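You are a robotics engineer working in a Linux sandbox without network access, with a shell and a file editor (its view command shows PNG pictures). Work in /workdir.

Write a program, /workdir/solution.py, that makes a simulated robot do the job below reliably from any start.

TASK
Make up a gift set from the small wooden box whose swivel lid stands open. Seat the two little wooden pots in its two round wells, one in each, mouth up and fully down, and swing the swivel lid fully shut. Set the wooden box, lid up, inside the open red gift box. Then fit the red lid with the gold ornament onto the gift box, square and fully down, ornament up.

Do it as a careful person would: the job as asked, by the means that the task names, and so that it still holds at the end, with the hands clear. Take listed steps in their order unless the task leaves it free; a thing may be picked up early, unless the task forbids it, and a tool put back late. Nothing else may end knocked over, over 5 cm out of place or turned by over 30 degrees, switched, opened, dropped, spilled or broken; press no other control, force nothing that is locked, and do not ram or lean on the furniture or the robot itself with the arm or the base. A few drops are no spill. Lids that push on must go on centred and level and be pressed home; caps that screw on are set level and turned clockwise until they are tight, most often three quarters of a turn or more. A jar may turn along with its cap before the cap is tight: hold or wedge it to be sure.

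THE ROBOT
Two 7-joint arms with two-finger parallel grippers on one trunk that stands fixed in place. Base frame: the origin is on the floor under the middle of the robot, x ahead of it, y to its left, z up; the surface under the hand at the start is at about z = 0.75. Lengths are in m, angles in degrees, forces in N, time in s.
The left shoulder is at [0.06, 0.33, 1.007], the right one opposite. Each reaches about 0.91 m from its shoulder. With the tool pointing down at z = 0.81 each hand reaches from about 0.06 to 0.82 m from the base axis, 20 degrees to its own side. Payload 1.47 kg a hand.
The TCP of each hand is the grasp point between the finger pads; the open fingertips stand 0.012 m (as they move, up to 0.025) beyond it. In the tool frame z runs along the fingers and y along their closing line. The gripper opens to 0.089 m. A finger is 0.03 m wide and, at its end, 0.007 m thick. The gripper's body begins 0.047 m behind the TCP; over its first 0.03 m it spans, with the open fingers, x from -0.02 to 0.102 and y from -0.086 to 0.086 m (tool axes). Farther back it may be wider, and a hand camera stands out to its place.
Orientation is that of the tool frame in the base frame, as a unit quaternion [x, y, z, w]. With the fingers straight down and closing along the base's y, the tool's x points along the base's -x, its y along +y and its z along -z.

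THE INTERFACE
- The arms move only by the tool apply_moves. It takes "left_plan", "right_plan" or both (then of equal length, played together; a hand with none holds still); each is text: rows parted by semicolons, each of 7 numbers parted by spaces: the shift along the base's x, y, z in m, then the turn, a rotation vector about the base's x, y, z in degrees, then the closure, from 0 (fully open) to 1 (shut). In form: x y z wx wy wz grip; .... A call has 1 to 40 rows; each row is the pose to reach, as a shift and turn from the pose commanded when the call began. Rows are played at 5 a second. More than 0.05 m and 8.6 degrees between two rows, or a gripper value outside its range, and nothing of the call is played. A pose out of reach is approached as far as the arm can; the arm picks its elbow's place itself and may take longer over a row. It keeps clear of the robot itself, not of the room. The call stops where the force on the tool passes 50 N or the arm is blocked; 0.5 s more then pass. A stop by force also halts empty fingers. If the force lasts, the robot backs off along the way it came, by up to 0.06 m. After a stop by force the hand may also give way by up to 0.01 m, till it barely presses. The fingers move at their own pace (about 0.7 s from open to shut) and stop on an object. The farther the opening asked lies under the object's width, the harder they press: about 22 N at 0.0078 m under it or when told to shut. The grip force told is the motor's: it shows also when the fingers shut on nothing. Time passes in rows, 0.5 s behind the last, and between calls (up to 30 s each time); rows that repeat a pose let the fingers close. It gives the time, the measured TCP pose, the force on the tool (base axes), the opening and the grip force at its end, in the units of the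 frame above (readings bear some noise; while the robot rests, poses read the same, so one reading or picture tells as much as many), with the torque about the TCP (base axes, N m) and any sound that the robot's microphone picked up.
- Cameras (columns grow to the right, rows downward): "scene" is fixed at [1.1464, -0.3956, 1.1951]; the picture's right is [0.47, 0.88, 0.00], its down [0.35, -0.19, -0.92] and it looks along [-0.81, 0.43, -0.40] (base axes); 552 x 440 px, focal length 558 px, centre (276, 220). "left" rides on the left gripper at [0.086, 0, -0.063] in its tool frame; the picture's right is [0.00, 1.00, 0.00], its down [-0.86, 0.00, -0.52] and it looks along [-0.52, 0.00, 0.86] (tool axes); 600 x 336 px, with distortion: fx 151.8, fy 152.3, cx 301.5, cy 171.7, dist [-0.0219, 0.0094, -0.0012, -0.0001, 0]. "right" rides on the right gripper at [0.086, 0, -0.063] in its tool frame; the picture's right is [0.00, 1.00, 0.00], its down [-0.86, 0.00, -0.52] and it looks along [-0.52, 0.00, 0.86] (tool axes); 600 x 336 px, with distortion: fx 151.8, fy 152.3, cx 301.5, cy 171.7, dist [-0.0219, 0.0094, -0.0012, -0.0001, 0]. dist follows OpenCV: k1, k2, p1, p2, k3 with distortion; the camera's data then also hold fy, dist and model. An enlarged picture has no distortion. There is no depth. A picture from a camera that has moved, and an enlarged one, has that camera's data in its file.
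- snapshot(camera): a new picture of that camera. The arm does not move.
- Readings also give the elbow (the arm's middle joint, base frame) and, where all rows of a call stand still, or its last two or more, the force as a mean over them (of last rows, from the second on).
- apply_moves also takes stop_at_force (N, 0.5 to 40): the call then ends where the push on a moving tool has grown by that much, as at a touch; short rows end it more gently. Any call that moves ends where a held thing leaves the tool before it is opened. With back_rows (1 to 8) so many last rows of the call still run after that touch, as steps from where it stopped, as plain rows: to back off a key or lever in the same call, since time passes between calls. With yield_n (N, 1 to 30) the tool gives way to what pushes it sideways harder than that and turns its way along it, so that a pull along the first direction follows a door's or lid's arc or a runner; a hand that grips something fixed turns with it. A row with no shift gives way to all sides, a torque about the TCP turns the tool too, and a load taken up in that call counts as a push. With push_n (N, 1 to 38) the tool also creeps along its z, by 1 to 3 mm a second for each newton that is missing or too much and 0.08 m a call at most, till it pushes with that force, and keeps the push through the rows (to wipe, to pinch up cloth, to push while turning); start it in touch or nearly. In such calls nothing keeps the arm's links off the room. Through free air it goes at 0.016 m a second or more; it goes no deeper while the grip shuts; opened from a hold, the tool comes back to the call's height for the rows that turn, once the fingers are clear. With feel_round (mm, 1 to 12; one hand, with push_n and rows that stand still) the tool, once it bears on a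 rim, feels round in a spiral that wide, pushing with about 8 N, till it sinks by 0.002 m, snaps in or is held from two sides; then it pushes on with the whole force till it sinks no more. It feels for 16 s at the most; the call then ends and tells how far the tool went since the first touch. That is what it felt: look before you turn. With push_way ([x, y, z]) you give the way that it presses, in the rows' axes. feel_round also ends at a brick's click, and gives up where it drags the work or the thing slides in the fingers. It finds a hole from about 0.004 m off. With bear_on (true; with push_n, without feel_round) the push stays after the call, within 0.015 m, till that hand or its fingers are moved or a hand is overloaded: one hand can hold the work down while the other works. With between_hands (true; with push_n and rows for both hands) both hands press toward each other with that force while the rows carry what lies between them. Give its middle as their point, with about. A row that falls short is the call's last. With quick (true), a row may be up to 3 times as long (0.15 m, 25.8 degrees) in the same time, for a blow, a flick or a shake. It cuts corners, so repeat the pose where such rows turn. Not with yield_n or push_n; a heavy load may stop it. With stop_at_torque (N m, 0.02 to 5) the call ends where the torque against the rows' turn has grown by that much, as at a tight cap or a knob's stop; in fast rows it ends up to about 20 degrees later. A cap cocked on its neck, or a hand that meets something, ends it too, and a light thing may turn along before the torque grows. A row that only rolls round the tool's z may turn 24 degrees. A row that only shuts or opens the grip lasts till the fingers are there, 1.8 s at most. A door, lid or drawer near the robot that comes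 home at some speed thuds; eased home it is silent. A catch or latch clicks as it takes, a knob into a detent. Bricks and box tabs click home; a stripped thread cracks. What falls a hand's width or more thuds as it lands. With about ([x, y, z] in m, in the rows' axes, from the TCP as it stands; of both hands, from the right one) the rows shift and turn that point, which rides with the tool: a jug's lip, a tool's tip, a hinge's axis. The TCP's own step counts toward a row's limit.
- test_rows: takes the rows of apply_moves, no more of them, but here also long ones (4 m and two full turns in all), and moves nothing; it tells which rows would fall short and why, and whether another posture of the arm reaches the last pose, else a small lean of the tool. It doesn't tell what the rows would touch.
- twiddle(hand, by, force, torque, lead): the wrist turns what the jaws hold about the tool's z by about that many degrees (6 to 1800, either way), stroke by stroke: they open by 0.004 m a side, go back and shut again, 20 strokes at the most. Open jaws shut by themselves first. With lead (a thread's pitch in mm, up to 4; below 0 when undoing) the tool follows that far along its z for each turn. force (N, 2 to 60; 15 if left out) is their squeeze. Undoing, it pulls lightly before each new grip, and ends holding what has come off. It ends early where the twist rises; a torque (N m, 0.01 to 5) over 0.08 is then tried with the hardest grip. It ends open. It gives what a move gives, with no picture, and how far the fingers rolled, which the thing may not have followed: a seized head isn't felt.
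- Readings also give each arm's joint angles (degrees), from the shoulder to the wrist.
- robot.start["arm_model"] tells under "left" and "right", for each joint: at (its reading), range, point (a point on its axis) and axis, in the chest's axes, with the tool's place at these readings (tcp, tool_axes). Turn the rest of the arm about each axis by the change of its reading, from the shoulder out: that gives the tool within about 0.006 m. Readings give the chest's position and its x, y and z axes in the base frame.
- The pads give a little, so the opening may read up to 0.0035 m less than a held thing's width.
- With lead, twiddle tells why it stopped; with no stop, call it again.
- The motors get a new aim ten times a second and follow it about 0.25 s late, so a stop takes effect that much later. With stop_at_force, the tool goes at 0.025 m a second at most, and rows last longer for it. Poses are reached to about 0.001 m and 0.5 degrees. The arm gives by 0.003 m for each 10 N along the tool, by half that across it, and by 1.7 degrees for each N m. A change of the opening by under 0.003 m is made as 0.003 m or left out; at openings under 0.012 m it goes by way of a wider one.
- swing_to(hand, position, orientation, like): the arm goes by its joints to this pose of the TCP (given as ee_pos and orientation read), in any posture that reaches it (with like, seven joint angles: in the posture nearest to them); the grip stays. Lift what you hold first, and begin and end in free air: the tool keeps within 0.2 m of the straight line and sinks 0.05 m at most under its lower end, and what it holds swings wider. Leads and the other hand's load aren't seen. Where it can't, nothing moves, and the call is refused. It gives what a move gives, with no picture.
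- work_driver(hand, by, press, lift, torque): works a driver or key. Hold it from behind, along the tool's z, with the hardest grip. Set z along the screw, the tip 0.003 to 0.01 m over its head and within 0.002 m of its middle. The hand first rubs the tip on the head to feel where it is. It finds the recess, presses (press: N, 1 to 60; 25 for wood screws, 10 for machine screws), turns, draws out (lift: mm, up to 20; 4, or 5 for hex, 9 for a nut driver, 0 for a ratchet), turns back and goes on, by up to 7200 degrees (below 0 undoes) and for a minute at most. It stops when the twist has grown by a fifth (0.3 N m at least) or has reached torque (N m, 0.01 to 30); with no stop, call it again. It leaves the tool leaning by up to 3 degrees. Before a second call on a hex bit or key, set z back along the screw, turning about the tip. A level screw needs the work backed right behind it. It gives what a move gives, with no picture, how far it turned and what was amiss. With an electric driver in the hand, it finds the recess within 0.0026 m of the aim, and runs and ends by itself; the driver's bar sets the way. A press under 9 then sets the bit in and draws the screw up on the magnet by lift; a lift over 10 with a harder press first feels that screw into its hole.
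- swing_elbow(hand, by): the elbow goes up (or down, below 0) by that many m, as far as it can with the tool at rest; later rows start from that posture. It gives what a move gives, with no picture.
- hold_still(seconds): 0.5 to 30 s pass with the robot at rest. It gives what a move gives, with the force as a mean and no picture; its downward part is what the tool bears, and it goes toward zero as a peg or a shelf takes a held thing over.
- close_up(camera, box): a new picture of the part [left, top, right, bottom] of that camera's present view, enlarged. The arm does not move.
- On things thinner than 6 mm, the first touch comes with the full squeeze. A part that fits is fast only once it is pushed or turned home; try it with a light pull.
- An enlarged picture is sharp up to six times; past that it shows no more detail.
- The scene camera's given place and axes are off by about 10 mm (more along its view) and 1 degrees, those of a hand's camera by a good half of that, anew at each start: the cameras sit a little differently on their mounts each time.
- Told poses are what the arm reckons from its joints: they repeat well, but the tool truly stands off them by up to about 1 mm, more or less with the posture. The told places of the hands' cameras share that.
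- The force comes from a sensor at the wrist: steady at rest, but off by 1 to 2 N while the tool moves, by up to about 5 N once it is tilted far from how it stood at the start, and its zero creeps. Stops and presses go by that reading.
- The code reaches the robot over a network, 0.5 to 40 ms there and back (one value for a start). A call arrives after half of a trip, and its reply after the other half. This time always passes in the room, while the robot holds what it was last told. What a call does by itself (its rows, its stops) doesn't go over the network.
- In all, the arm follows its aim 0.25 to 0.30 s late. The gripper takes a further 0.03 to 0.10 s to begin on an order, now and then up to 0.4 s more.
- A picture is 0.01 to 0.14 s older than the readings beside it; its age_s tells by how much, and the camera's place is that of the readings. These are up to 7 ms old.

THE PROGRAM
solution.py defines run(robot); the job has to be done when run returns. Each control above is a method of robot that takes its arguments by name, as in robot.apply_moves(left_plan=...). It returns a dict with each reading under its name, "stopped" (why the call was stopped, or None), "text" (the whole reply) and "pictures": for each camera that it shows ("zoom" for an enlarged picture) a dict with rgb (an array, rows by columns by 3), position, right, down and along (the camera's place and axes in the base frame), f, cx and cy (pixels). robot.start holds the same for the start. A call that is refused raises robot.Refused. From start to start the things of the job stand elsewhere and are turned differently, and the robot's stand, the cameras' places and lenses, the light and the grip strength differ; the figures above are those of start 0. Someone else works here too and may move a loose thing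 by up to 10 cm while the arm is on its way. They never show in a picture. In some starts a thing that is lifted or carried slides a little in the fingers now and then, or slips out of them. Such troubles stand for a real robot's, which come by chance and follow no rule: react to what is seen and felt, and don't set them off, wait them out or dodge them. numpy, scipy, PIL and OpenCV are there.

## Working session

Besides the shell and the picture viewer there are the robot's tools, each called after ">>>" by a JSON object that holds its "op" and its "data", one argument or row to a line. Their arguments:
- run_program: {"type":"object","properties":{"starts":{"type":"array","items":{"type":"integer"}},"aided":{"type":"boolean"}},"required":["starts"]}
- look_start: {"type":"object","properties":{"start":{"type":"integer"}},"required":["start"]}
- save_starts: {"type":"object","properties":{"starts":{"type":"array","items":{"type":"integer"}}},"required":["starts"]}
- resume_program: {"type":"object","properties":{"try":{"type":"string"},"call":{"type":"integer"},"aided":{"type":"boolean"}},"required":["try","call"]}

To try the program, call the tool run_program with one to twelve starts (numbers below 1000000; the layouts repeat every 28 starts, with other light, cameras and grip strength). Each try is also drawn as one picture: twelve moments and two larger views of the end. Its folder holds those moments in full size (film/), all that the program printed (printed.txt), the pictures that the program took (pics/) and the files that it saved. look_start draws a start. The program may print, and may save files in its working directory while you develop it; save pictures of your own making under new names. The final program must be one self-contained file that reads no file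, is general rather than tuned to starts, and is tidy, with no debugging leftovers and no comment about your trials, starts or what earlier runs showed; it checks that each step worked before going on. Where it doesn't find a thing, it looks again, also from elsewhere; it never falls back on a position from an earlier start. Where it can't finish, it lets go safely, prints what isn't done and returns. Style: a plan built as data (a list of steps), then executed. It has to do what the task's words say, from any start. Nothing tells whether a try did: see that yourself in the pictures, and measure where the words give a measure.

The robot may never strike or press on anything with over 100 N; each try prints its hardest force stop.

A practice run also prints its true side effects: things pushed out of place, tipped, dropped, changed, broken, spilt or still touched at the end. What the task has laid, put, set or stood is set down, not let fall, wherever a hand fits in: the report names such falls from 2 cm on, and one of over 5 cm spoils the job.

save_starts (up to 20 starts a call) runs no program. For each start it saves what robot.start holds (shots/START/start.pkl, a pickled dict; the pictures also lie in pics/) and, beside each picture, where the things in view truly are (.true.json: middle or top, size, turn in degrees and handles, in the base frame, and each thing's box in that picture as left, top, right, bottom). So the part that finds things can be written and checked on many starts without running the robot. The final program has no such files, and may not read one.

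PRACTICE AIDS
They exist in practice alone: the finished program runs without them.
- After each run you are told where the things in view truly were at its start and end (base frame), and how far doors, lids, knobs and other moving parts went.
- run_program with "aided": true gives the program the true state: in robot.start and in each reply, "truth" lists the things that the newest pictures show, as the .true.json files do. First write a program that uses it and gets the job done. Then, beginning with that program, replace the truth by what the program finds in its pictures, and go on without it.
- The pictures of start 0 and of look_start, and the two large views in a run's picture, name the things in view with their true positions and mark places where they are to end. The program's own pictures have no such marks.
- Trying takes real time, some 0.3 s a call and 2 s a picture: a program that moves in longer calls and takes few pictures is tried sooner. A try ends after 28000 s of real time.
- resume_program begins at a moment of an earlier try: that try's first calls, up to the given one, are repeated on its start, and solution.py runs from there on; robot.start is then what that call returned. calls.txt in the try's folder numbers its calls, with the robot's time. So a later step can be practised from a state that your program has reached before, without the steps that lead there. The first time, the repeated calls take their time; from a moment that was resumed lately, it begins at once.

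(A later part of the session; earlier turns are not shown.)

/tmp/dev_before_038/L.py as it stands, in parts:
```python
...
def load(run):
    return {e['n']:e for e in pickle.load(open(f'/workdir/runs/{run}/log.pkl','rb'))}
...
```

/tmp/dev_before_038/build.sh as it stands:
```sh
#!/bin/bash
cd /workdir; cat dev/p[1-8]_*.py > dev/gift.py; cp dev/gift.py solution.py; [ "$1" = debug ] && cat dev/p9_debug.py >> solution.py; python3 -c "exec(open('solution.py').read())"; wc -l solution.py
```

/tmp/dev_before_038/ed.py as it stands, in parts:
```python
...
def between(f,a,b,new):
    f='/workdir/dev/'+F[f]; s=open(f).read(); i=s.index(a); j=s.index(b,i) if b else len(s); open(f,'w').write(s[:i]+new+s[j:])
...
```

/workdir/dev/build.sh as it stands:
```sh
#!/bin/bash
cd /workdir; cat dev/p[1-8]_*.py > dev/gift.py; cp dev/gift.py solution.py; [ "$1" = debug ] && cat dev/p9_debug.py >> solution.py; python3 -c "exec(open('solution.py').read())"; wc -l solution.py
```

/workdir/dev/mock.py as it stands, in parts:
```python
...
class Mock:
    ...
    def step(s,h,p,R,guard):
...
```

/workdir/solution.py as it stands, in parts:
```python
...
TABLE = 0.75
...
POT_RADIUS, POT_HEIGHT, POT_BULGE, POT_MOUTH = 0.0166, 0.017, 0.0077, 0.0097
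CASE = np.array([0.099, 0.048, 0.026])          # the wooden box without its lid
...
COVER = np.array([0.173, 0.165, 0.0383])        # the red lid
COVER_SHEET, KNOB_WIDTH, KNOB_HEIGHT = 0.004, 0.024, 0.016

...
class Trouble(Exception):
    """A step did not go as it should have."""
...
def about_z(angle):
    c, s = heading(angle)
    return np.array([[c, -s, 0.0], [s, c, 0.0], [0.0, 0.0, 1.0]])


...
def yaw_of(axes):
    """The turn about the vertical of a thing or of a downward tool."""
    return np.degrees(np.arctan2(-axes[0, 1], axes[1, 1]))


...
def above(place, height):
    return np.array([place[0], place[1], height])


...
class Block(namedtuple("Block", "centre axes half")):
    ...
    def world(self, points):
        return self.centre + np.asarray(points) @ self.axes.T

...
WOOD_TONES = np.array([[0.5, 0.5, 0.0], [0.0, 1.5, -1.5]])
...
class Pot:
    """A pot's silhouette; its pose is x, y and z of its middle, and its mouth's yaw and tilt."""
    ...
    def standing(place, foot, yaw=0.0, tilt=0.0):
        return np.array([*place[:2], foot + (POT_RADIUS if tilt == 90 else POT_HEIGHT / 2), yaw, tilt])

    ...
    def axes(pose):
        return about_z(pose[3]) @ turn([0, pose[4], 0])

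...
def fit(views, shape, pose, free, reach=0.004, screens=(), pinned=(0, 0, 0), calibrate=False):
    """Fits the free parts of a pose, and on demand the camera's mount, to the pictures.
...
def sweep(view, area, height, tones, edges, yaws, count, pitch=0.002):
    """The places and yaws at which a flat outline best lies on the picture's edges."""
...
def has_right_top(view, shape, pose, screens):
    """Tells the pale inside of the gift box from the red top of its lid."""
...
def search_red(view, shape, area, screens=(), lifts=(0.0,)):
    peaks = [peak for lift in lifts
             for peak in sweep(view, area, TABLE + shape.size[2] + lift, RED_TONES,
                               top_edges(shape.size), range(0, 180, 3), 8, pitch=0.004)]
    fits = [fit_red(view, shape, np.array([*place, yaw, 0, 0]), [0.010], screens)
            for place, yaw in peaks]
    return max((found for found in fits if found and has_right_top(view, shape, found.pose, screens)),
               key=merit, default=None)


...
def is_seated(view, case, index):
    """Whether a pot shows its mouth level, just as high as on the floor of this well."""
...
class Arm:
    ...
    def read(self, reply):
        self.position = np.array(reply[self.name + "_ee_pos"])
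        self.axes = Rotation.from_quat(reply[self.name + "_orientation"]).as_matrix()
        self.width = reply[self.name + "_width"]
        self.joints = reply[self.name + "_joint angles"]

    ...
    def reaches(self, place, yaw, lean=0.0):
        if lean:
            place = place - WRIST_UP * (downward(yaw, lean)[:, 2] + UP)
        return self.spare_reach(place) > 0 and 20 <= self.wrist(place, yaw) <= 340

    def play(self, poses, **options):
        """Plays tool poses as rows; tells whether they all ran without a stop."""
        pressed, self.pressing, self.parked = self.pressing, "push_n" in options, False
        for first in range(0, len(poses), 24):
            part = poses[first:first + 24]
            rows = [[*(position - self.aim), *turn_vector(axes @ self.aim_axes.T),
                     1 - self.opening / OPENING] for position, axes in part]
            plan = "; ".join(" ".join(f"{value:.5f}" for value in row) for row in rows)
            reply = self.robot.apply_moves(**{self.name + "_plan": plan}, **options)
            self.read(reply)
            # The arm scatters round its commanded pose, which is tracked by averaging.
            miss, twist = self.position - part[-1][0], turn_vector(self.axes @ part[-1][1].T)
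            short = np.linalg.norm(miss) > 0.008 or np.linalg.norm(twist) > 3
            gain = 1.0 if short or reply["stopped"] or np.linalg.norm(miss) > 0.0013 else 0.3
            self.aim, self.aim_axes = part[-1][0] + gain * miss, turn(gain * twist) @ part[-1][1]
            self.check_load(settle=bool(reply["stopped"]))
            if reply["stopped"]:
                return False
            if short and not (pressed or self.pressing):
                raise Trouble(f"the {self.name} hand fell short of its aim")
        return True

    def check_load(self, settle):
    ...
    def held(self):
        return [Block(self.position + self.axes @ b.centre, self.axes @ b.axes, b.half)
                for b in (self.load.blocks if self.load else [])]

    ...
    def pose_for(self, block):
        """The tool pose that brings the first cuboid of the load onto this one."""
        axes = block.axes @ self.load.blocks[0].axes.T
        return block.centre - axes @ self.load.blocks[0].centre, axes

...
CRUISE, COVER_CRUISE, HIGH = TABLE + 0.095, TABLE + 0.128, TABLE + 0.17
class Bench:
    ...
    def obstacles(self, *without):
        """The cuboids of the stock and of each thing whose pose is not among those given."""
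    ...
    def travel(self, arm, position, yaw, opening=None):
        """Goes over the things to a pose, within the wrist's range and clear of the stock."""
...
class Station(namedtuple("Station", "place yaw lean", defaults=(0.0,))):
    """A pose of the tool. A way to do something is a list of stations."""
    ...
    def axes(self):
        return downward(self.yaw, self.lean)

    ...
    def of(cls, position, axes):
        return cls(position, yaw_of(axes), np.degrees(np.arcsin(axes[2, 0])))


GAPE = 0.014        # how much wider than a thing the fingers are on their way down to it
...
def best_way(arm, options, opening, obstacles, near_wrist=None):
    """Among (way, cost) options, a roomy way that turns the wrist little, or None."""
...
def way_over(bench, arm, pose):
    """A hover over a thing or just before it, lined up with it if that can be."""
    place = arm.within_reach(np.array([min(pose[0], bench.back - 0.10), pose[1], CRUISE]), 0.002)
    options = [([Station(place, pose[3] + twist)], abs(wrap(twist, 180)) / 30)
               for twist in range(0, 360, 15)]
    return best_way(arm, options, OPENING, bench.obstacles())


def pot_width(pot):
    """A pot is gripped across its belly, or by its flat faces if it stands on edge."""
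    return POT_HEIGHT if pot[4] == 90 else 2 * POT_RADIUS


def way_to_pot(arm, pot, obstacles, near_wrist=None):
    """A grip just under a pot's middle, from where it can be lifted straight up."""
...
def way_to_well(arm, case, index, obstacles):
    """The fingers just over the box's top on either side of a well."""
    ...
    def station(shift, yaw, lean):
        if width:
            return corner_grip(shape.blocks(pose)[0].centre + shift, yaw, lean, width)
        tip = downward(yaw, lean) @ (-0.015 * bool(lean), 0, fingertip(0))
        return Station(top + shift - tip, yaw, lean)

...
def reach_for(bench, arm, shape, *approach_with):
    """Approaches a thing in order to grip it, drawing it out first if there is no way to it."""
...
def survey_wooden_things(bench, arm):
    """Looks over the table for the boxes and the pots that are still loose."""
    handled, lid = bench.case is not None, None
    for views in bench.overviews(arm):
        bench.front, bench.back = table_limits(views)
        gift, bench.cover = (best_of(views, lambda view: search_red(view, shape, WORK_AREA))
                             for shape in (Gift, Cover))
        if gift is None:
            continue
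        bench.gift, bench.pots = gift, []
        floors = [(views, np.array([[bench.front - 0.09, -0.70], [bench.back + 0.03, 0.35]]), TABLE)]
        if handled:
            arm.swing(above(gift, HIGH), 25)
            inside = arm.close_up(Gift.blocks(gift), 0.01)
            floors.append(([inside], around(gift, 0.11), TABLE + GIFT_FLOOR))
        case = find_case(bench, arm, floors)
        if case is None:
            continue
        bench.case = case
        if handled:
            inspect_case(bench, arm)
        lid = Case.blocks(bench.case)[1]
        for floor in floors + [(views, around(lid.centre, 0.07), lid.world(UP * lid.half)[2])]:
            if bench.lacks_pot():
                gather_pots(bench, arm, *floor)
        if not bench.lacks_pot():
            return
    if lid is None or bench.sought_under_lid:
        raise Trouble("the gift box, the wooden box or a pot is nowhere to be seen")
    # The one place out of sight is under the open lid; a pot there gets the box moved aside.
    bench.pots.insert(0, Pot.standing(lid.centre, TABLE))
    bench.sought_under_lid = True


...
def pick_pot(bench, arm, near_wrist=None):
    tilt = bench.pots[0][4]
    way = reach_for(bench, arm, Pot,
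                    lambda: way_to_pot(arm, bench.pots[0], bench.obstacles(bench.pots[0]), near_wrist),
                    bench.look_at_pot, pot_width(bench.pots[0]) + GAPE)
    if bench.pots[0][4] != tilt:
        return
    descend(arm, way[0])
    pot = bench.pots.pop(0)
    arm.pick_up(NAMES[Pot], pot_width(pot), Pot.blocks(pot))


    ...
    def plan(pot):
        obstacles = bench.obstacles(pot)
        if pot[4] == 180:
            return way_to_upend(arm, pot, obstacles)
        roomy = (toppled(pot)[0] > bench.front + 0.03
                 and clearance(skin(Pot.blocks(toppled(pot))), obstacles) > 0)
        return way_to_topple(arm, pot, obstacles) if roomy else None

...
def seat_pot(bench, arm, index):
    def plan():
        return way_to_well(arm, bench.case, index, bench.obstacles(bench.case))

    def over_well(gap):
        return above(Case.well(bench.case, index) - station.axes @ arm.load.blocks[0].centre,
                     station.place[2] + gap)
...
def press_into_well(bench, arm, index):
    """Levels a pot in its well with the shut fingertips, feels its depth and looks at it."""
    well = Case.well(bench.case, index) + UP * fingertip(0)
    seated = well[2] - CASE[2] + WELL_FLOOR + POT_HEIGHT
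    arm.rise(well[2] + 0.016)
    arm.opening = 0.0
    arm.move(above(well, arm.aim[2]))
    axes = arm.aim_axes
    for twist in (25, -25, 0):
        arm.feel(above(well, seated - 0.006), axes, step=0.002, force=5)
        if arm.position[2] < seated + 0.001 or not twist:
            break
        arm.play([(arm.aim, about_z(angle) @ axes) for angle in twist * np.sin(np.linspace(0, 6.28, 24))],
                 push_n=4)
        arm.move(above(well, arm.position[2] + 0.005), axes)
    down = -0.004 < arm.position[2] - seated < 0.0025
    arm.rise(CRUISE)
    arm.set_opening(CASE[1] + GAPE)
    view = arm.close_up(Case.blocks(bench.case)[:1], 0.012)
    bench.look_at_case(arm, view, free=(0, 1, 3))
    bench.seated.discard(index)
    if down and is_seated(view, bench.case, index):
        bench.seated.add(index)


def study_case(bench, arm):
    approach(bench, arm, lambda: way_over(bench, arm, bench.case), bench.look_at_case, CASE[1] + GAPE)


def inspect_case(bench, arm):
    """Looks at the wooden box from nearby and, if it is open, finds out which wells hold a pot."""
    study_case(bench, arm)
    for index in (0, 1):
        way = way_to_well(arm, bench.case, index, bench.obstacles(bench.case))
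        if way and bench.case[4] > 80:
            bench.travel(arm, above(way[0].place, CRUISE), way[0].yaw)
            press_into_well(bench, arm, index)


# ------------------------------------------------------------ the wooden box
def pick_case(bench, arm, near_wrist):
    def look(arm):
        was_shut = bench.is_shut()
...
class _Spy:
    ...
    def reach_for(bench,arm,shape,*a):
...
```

```bash
cd /workdir; python3 - <<'E'
import sys; sys.path.insert(0,'dev'); from ed import *
sub(4,'''                raise Trouble(f"the {self.name} hand fell short of its aim")
''','''                raise Trouble(f"the {self.name} hand fell short of its aim")
            self.pressing = self.pressing or (bool(options) and np.linalg.norm(miss) > 0.003)
''')
sub(6,"handled, lid = bench.case is not None, None","handled, lid, filled = bench.case is not None, None, 0")
sub(6,'''        if handled:
            inspect_case(bench, arm)''','''        if handled:
            filled = inspect_case(bench, arm)''')
sub(6,'''    if lid is None or bench.sought_under_lid:
''','''    if filled > len(bench.seated):
        raise Trouble("a pot lies askew or mouth down in its well")
    if lid is None or bench.sought_under_lid:
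''')
sub(6,'''    """Levels a pot in its well with the shut fingertips, feels its depth and looks at it."""''','''    """Levels a pot in a well with the shut fingertips and checks it; tells if one is there."""''')
sub(6,'''    down = -0.004 < arm.position[2] - seated < 0.0025
''','''    filled, down = arm.position[2] > seated - 0.004, arm.position[2] < seated + 0.0025
''')
sub(6,'''    if down and is_seated(view, bench.case, index):
        bench.seated.add(index)
''','''    if filled and down and is_seated(view, bench.case, index):
        bench.seated.add(index)
    return filled
''')
sub(6,"for twist in (25, -25, 0):","for twist in (25, -25, 25, -25, 0):")
between(6,'def inspect_case','# ------------------------------------------------------------ the wooden box','''def inspect_case(bench, arm):
    """Looks at the wooden box from nearby and, if it is open, counts the wells that hold a pot."""
    study_case(bench, arm)
    filled = 0
    for index in (0, 1):
        way = way_to_well(arm, bench.case, index, bench.obstacles(bench.case))
        if way and bench.case[4] > 80:
            bench.travel(arm, above(way[0].place, CRUISE), way[0].yaw)
            filled += press_into_well(bench, arm, index)
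    return filled


''')
E
dev/build.sh; python3 -m pyflakes solution.py 2>&1 | head; awk 'length>100{print FILENAME": "FNR": "length}' solution.py | wc -l; awk 'length>100{print FNR": "$0}' solution.py; python3 - <<'E'
import ast,re
s=open('/workdir/solution.py').read(); t=ast.parse(s)
names=[n.name for n in ast.walk(t) if isinstance(n,(ast.FunctionDef,ast.ClassDef))]+[x.id for n in ast.walk(t) if isinstance(n,ast.Assign) for g in n.targets for x in ast.walk(g) if isinstance(x,ast.Name)]+[a.name for n in ast.walk(t) if isinstance(n,ast.ImportFrom) for a in n.names]
print([n for n in set(names) if len(re.findall(r'\b'+n+r'\b',s))<2])
for f in ast.walk(t):
    if isinstance(f,ast.FunctionDef):
        used={x.id for x in ast.walk(f) if isinstance(x,ast.Name) and isinstance(x.ctx,ast.Load)}
        u=[a.arg for a in f.args.args if a.arg not in used]+[x.id for x in ast.walk(f) if isinstance(x,ast.Name) and isinstance(x.ctx,ast.Store) and x.id not in used and x.id!='_']
        if u: print(f.name,u)
E
cat /tmp/mock2.txt | tail -6 | cut -c1-220
```

```text
1883 solution.py
python3.13: No module named pyflakes
19
284:         return np.array([*place[:2], foot + (POT_RADIUS if tilt == 90 else POT_HEIGHT / 2), yaw, tilt])
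301:         return [Block(pose[:3], Pot.axes(pose) @ about_z(angle), half) for angle in (0, 45, 90, 135)]
580:     return max((found for found in fits if found and has_right_top(view, shape, found.pose, screens)),
600:         ajar = max((fit([view], shape, other, free, 0.005, screens) for other in guesses), key=merit)
605:     tops = np.vstack([lid.world((circle(16) * 0.7 + UP) * lid.half), body.world(ledges * body.half)])
660:     peaks = (sweep(view, area, foot + POT_HEIGHT / 2, WOOD_TONES, (ring * POT_RADIUS, ring), [0], 10)
976:         for x, z, yaw, shift in ((0.11, 0.97, 0, 0), (0.22, 0.93, 100, 0.07), (0.06, 0.92, 60, -0.07)):
1060:                     if all(arm.reaches(above(stop.place, CRUISE), stop.yaw, stop.lean) for stop in way))
1155:     return best_way(arm, [([Station.of(*arm.pose_for(block))], 0)], arm.load.width + GAPE, obstacles)
1212:     shifts = sorted(product(ticks, ticks, twists), key=lambda s: np.hypot(*s[:2]) + abs(s[2]) / 1500)
1246:         options = [([station(by, yaw, lean) for by in (0, lift, shift / 2 + lift, shift + lift, shift)],
1366:         shape, pose = Pot, Pot.standing(origin, TABLE, yaw_of(held.axes), 90 - 90 * round(held.axes[2, 2]))
1414:         guesses = [np.array([*gift[:2], TABLE + GIFT[2], gift[3] + quarter, 0, 0]) for quarter in (0, 90)]
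1415:         found = max((fit(views, Gift, guess, [0, 1, 3], 0.024, calibrate=True) for guess in guesses),
1433:         floors = [(views, np.array([[bench.front - 0.09, -0.70], [bench.back + 0.03, 0.35]]), TABLE)]
1512:                     lambda: way_to_pot(arm, bench.pots[0], bench.obstacles(bench.pots[0]), near_wrist),
1628:         arm.play([(arm.aim, about_z(angle) @ axes) for angle in twist * np.sin(np.linspace(0, 6.28, 24))],
1643:     approach(bench, arm, lambda: way_over(bench, arm, bench.case), bench.look_at_case, CASE[1] + GAPE)
1872:         trouble = attempt(bench, step.title, lambda: step.survey(bench, ready_arm(bench, step.hand)))
['KNOB_HEIGHT', 'run']
let_go ['bench']
outline ['eye']
52 ok ['30 moved case', '85 HIT case'] []

move:0 26 clean of 28 
29 ok ['42 moved 0', '44 HIT 0'] ['the fingers met something on their way down']
41 ok ['25 moved 0', '90 out of reach'] ['the right hand cannot get at the pot', 'the left hand fell short of its aim']
```

```bash
cd /workdir; python3 - <<'E'
import sys; sys.path.insert(0,'dev'); from ed import *
sub(1,"COVER_SHEET, KNOB_WIDTH, KNOB_HEIGHT = 0.004, 0.024, 0.016","COVER_SHEET, KNOB_WIDTH = 0.004, 0.024")
sub(2,"        return np.array([*place[:2], foot + (POT_RADIUS if tilt == 90 else POT_HEIGHT / 2), yaw, tilt])","        height = POT_RADIUS if tilt == 90 else POT_HEIGHT / 2\n        return np.array([*place[:2], foot + height, yaw, tilt])")
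sub(2,"Pot.axes(pose) @ about_z(angle), half) for angle in (0, 45, 90, 135)]","Pot.axes(pose) @ about_z(yaw), half) for yaw in (0, 45, 90, 135)]")
sub(3,"""    return max((found for found in fits if found and has_right_top(view, shape, found.pose, screens)),
               key=merit, default=None)""","""    fits = [found for found in fits if found and has_right_top(view, shape, found.pose, screens)]
    return max(fits, key=merit, default=None)""")
sub(3,"ajar = max((fit([view], shape, other, free, 0.005, screens) for other in guesses), key=merit)","ajar = max((fit([view], shape, pose, free, 0.005, screens) for pose in guesses), key=merit)")
sub(3,"* lid.half), body.world(ledges","* lid.half),\n                      body.world(ledges")
sub(3,"""    peaks = (sweep(view, area, foot + POT_HEIGHT / 2, WOOD_TONES, (ring * POT_RADIUS, ring), [0], 10)
             + sweep(view, area, foot + POT_RADIUS, WOOD_TONES, (ring * (0.010, POT_RADIUS), ring),
                     range(0, 180, 45), 4)
             + sweep(view, area, foot + POT_HEIGHT, WOOD_TONES, (ring * POT_MOUTH, -ring), [0], 6))""","""    belly, mouth = (ring * POT_RADIUS, ring), (ring * POT_MOUTH, -ring)
    on_edge = ring * (0.010, POT_RADIUS), ring
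    peaks = (sweep(view, area, foot + POT_HEIGHT / 2, WOOD_TONES, belly, [0], 10)
             + sweep(view, area, foot + POT_RADIUS, WOOD_TONES, on_edge, range(0, 180, 45), 4)
             + sweep(view, area, foot + POT_HEIGHT, WOOD_TONES, mouth, [0], 6))""")
sub(5,"(0.22, 0.93, 100, 0.07), (0.06","(0.22, 0.93, 100, 0.07),\n                                 (0.06")
sub(5,"if all(arm.reaches(above(stop.place, CRUISE), stop.yaw, stop.lean) for stop in way))","if all(arm.reaches(above(place, CRUISE), yaw, lean) for place, yaw, lean in way))".replace("lean) for place","lean)\n                           for place"))
sub(5,"    return best_way(arm, [([Station.of(*arm.pose_for(block))], 0)], arm.load.width + GAPE, obstacles)","    way = [Station.of(*arm.pose_for(block))]\n    return best_way(arm, [(way, 0)], arm.load.width + GAPE, obstacles)")
sub(5,"product(ticks, ticks, twists), key=lambda","product(ticks, ticks, twists),\n                    key=lambda")
sub(5,"""        options = [([station(by, yaw, lean) for by in (0, lift, shift / 2 + lift, shift + lift, shift)],
                    lean / 100) for yaw, lean in postures]""","""        shifts = 0, lift, shift / 2 + lift, shift + lift, shift
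        options = [([station(by, yaw, lean) for by in shifts], lean / 100)
                   for yaw, lean in postures]""")
sub(6,"        shape, pose = Pot, Pot.standing(origin, TABLE, yaw_of(held.axes), 90 - 90 * round(held.axes[2, 2]))","        tilt = 90 - 90 * round(held.axes[2, 2])\n        shape, pose = Pot, Pot.standing(origin, TABLE, yaw_of(held.axes), tilt)")
sub(6,"""gift[3] + quarter, 0, 0]) for quarter in (0, 90)]
        found = max((fit(views, Gift, guess, [0, 1, 3], 0.024, calibrate=True) for guess in guesses),
                    key=merit)""","""gift[3] + quarter, 0, 0])
                   for quarter in (0, 90)]
        found = max((fit(views, Gift, guess, [0, 1, 3], 0.024, calibrate=True)
                     for guess in guesses), key=merit)""")
sub(6,"        floors = [(views, np.array([[bench.front - 0.09, -0.70], [bench.back + 0.03, 0.35]]), TABLE)]","        table = np.array([[bench.front - 0.09, -0.70], [bench.back + 0.03, 0.35]])\n        floors = [(views, table, TABLE)]")
sub(6,"""    tilt = bench.pots[0][4]
    way = reach_for(bench, arm, Pot,
                    lambda: way_to_pot(arm, bench.pots[0], bench.obstacles(bench.pots[0]), near_wrist),
                    bench.look_at_pot, pot_width(bench.pots[0]) + GAPE)""","""    def plan():
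        return way_to_pot(arm, bench.pots[0], bench.obstacles(bench.pots[0]), near_wrist)

    tilt = bench.pots[0][4]
    way = reach_for(bench, arm, Pot, plan, bench.look_at_pot, pot_width(bench.pots[0]) + GAPE)""")
sub(6,"""        arm.play([(arm.aim, about_z(angle) @ axes) for angle in twist * np.sin(np.linspace(0, 6.28, 24))],
                 push_n=4)""","""        angles = twist * np.sin(np.linspace(0, 2 * np.pi, 24))
        arm.play([(arm.aim, about_z(angle) @ axes) for angle in angles], push_n=4)""")
sub(6,"way_over(bench, arm, bench.case), bench.look_at_case, CASE[1] + GAPE)","way_over(bench, arm, bench.case), bench.look_at_case,\n             CASE[1] + GAPE)")
sub(7,"step.title, lambda: step.survey(","step.title,\n                          lambda: step.survey(")
E
dev/build.sh; awk 'length>100{print FNR": "$0}' solution.py; grep -n "#" solution.py | grep -iv "^[0-9]*:# ---" | cut -c1-140; pgrep -af mock.py | wc -l; tail -8 /tmp/mock2.txt | cut -c1-200; cd dev; python3 mock.py none 5 | tail -1
```

```text
1897 solution.py
19:STOCK_HEIGHT = 0.17                             # parcels and bins at the back of the table
21:CASE = np.array([0.099, 0.048, 0.026])          # the wooden box without its lid
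22:SWIVEL = np.array([0.099, 0.048, 0.0067])       # its swivel lid
23:PIN = np.array([-0.0450, -0.0193])              # the lid's pin, from the box's middle
25:GIFT = np.array([0.165, 0.157, 0.040])          # the red gift box
27:COVER = np.array([0.173, 0.165, 0.0383])        # the red lid
216:# Colour mixes in which a thing is brighter than what lies round it.
222:# Points on a thing's edges, each edge's direction, the way from its bright side
223:# to its dark one, and how much it counts (0 where it cannot be seen).
415:# share: of the edge points in sight, those that the picture bears out; count: their number.
416:# Of the faint ones, no more than half are expected and counted.
594:        # The lid alone looks much like the shut box, which may yet peep out at either end.
625:    # Each group begins with the lid shut, which leaves too little of the box to judge at a glance.
636:        # On edge the bottom lies in shade too, but only the mouth has a sharp rim.
698:# What a hand holds: its name, its width between the pads, its cuboids in the tool frame.
756:            # The arm scatters round its commanded pose, which is tracked by averaging.
847:            with suppress(Trouble):  # At a joint's limit the hand rises only a part of the way.
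886:# Heights of the TCP at which the hand, or the hand with the red lid, clears the things,
887:# and at which it may swing by its joints.
1054:GAPE = 0.014        # how much wider than a thing the fingers are on their way down to it
1056:NEAREST_LEAN = 0.31  # with more reach to spare than this, the wrist cannot lean the hand back
1205:        # The box may turn along a little as its lid is swung shut.
1361:        # What has tipped in the fingers comes level as it is pressed on.
1413:        # Until the mount is known, the box may seem to float or lean.
1465:    # The one place out of sight is under the open lid; a pot there gets the box moved aside.
1696:            return  # Only pots are in the way, and they are about to be taken.
1709:        # The box would turn along with its lid if it were not pressed onto the table.
1720:    # A wooden box that has dropped in is set down afresh, wherever the fingers fit round it.
1782:    # The fingers have drawn the knob midway between them.
1828:# survey finds the things that the action needs; done tells whether the step holds.
3
46 ok ['28 moved case', '28 HIT case'] ['the fingers met something on their way down', 'the pot is not where it was']
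50 ok ['30 moved case', '70 HIT case'] []
52 ok ['30 moved case', '85 HIT case'] []

move:0 26 clean of 28 
29 ok ['42 moved 0', '44 HIT 0'] ['the fingers met something on their way down']
41 ok ['25 moved 0', '90 out of reach'] ['the right hand cannot get at the pot', 'the left hand fell short of its aim']

5 ok
```

```bash
cd /workdir; cp solution.py /tmp/final_candidate.py; grep -c "practice wrapper" solution.py
```

```text
0
```

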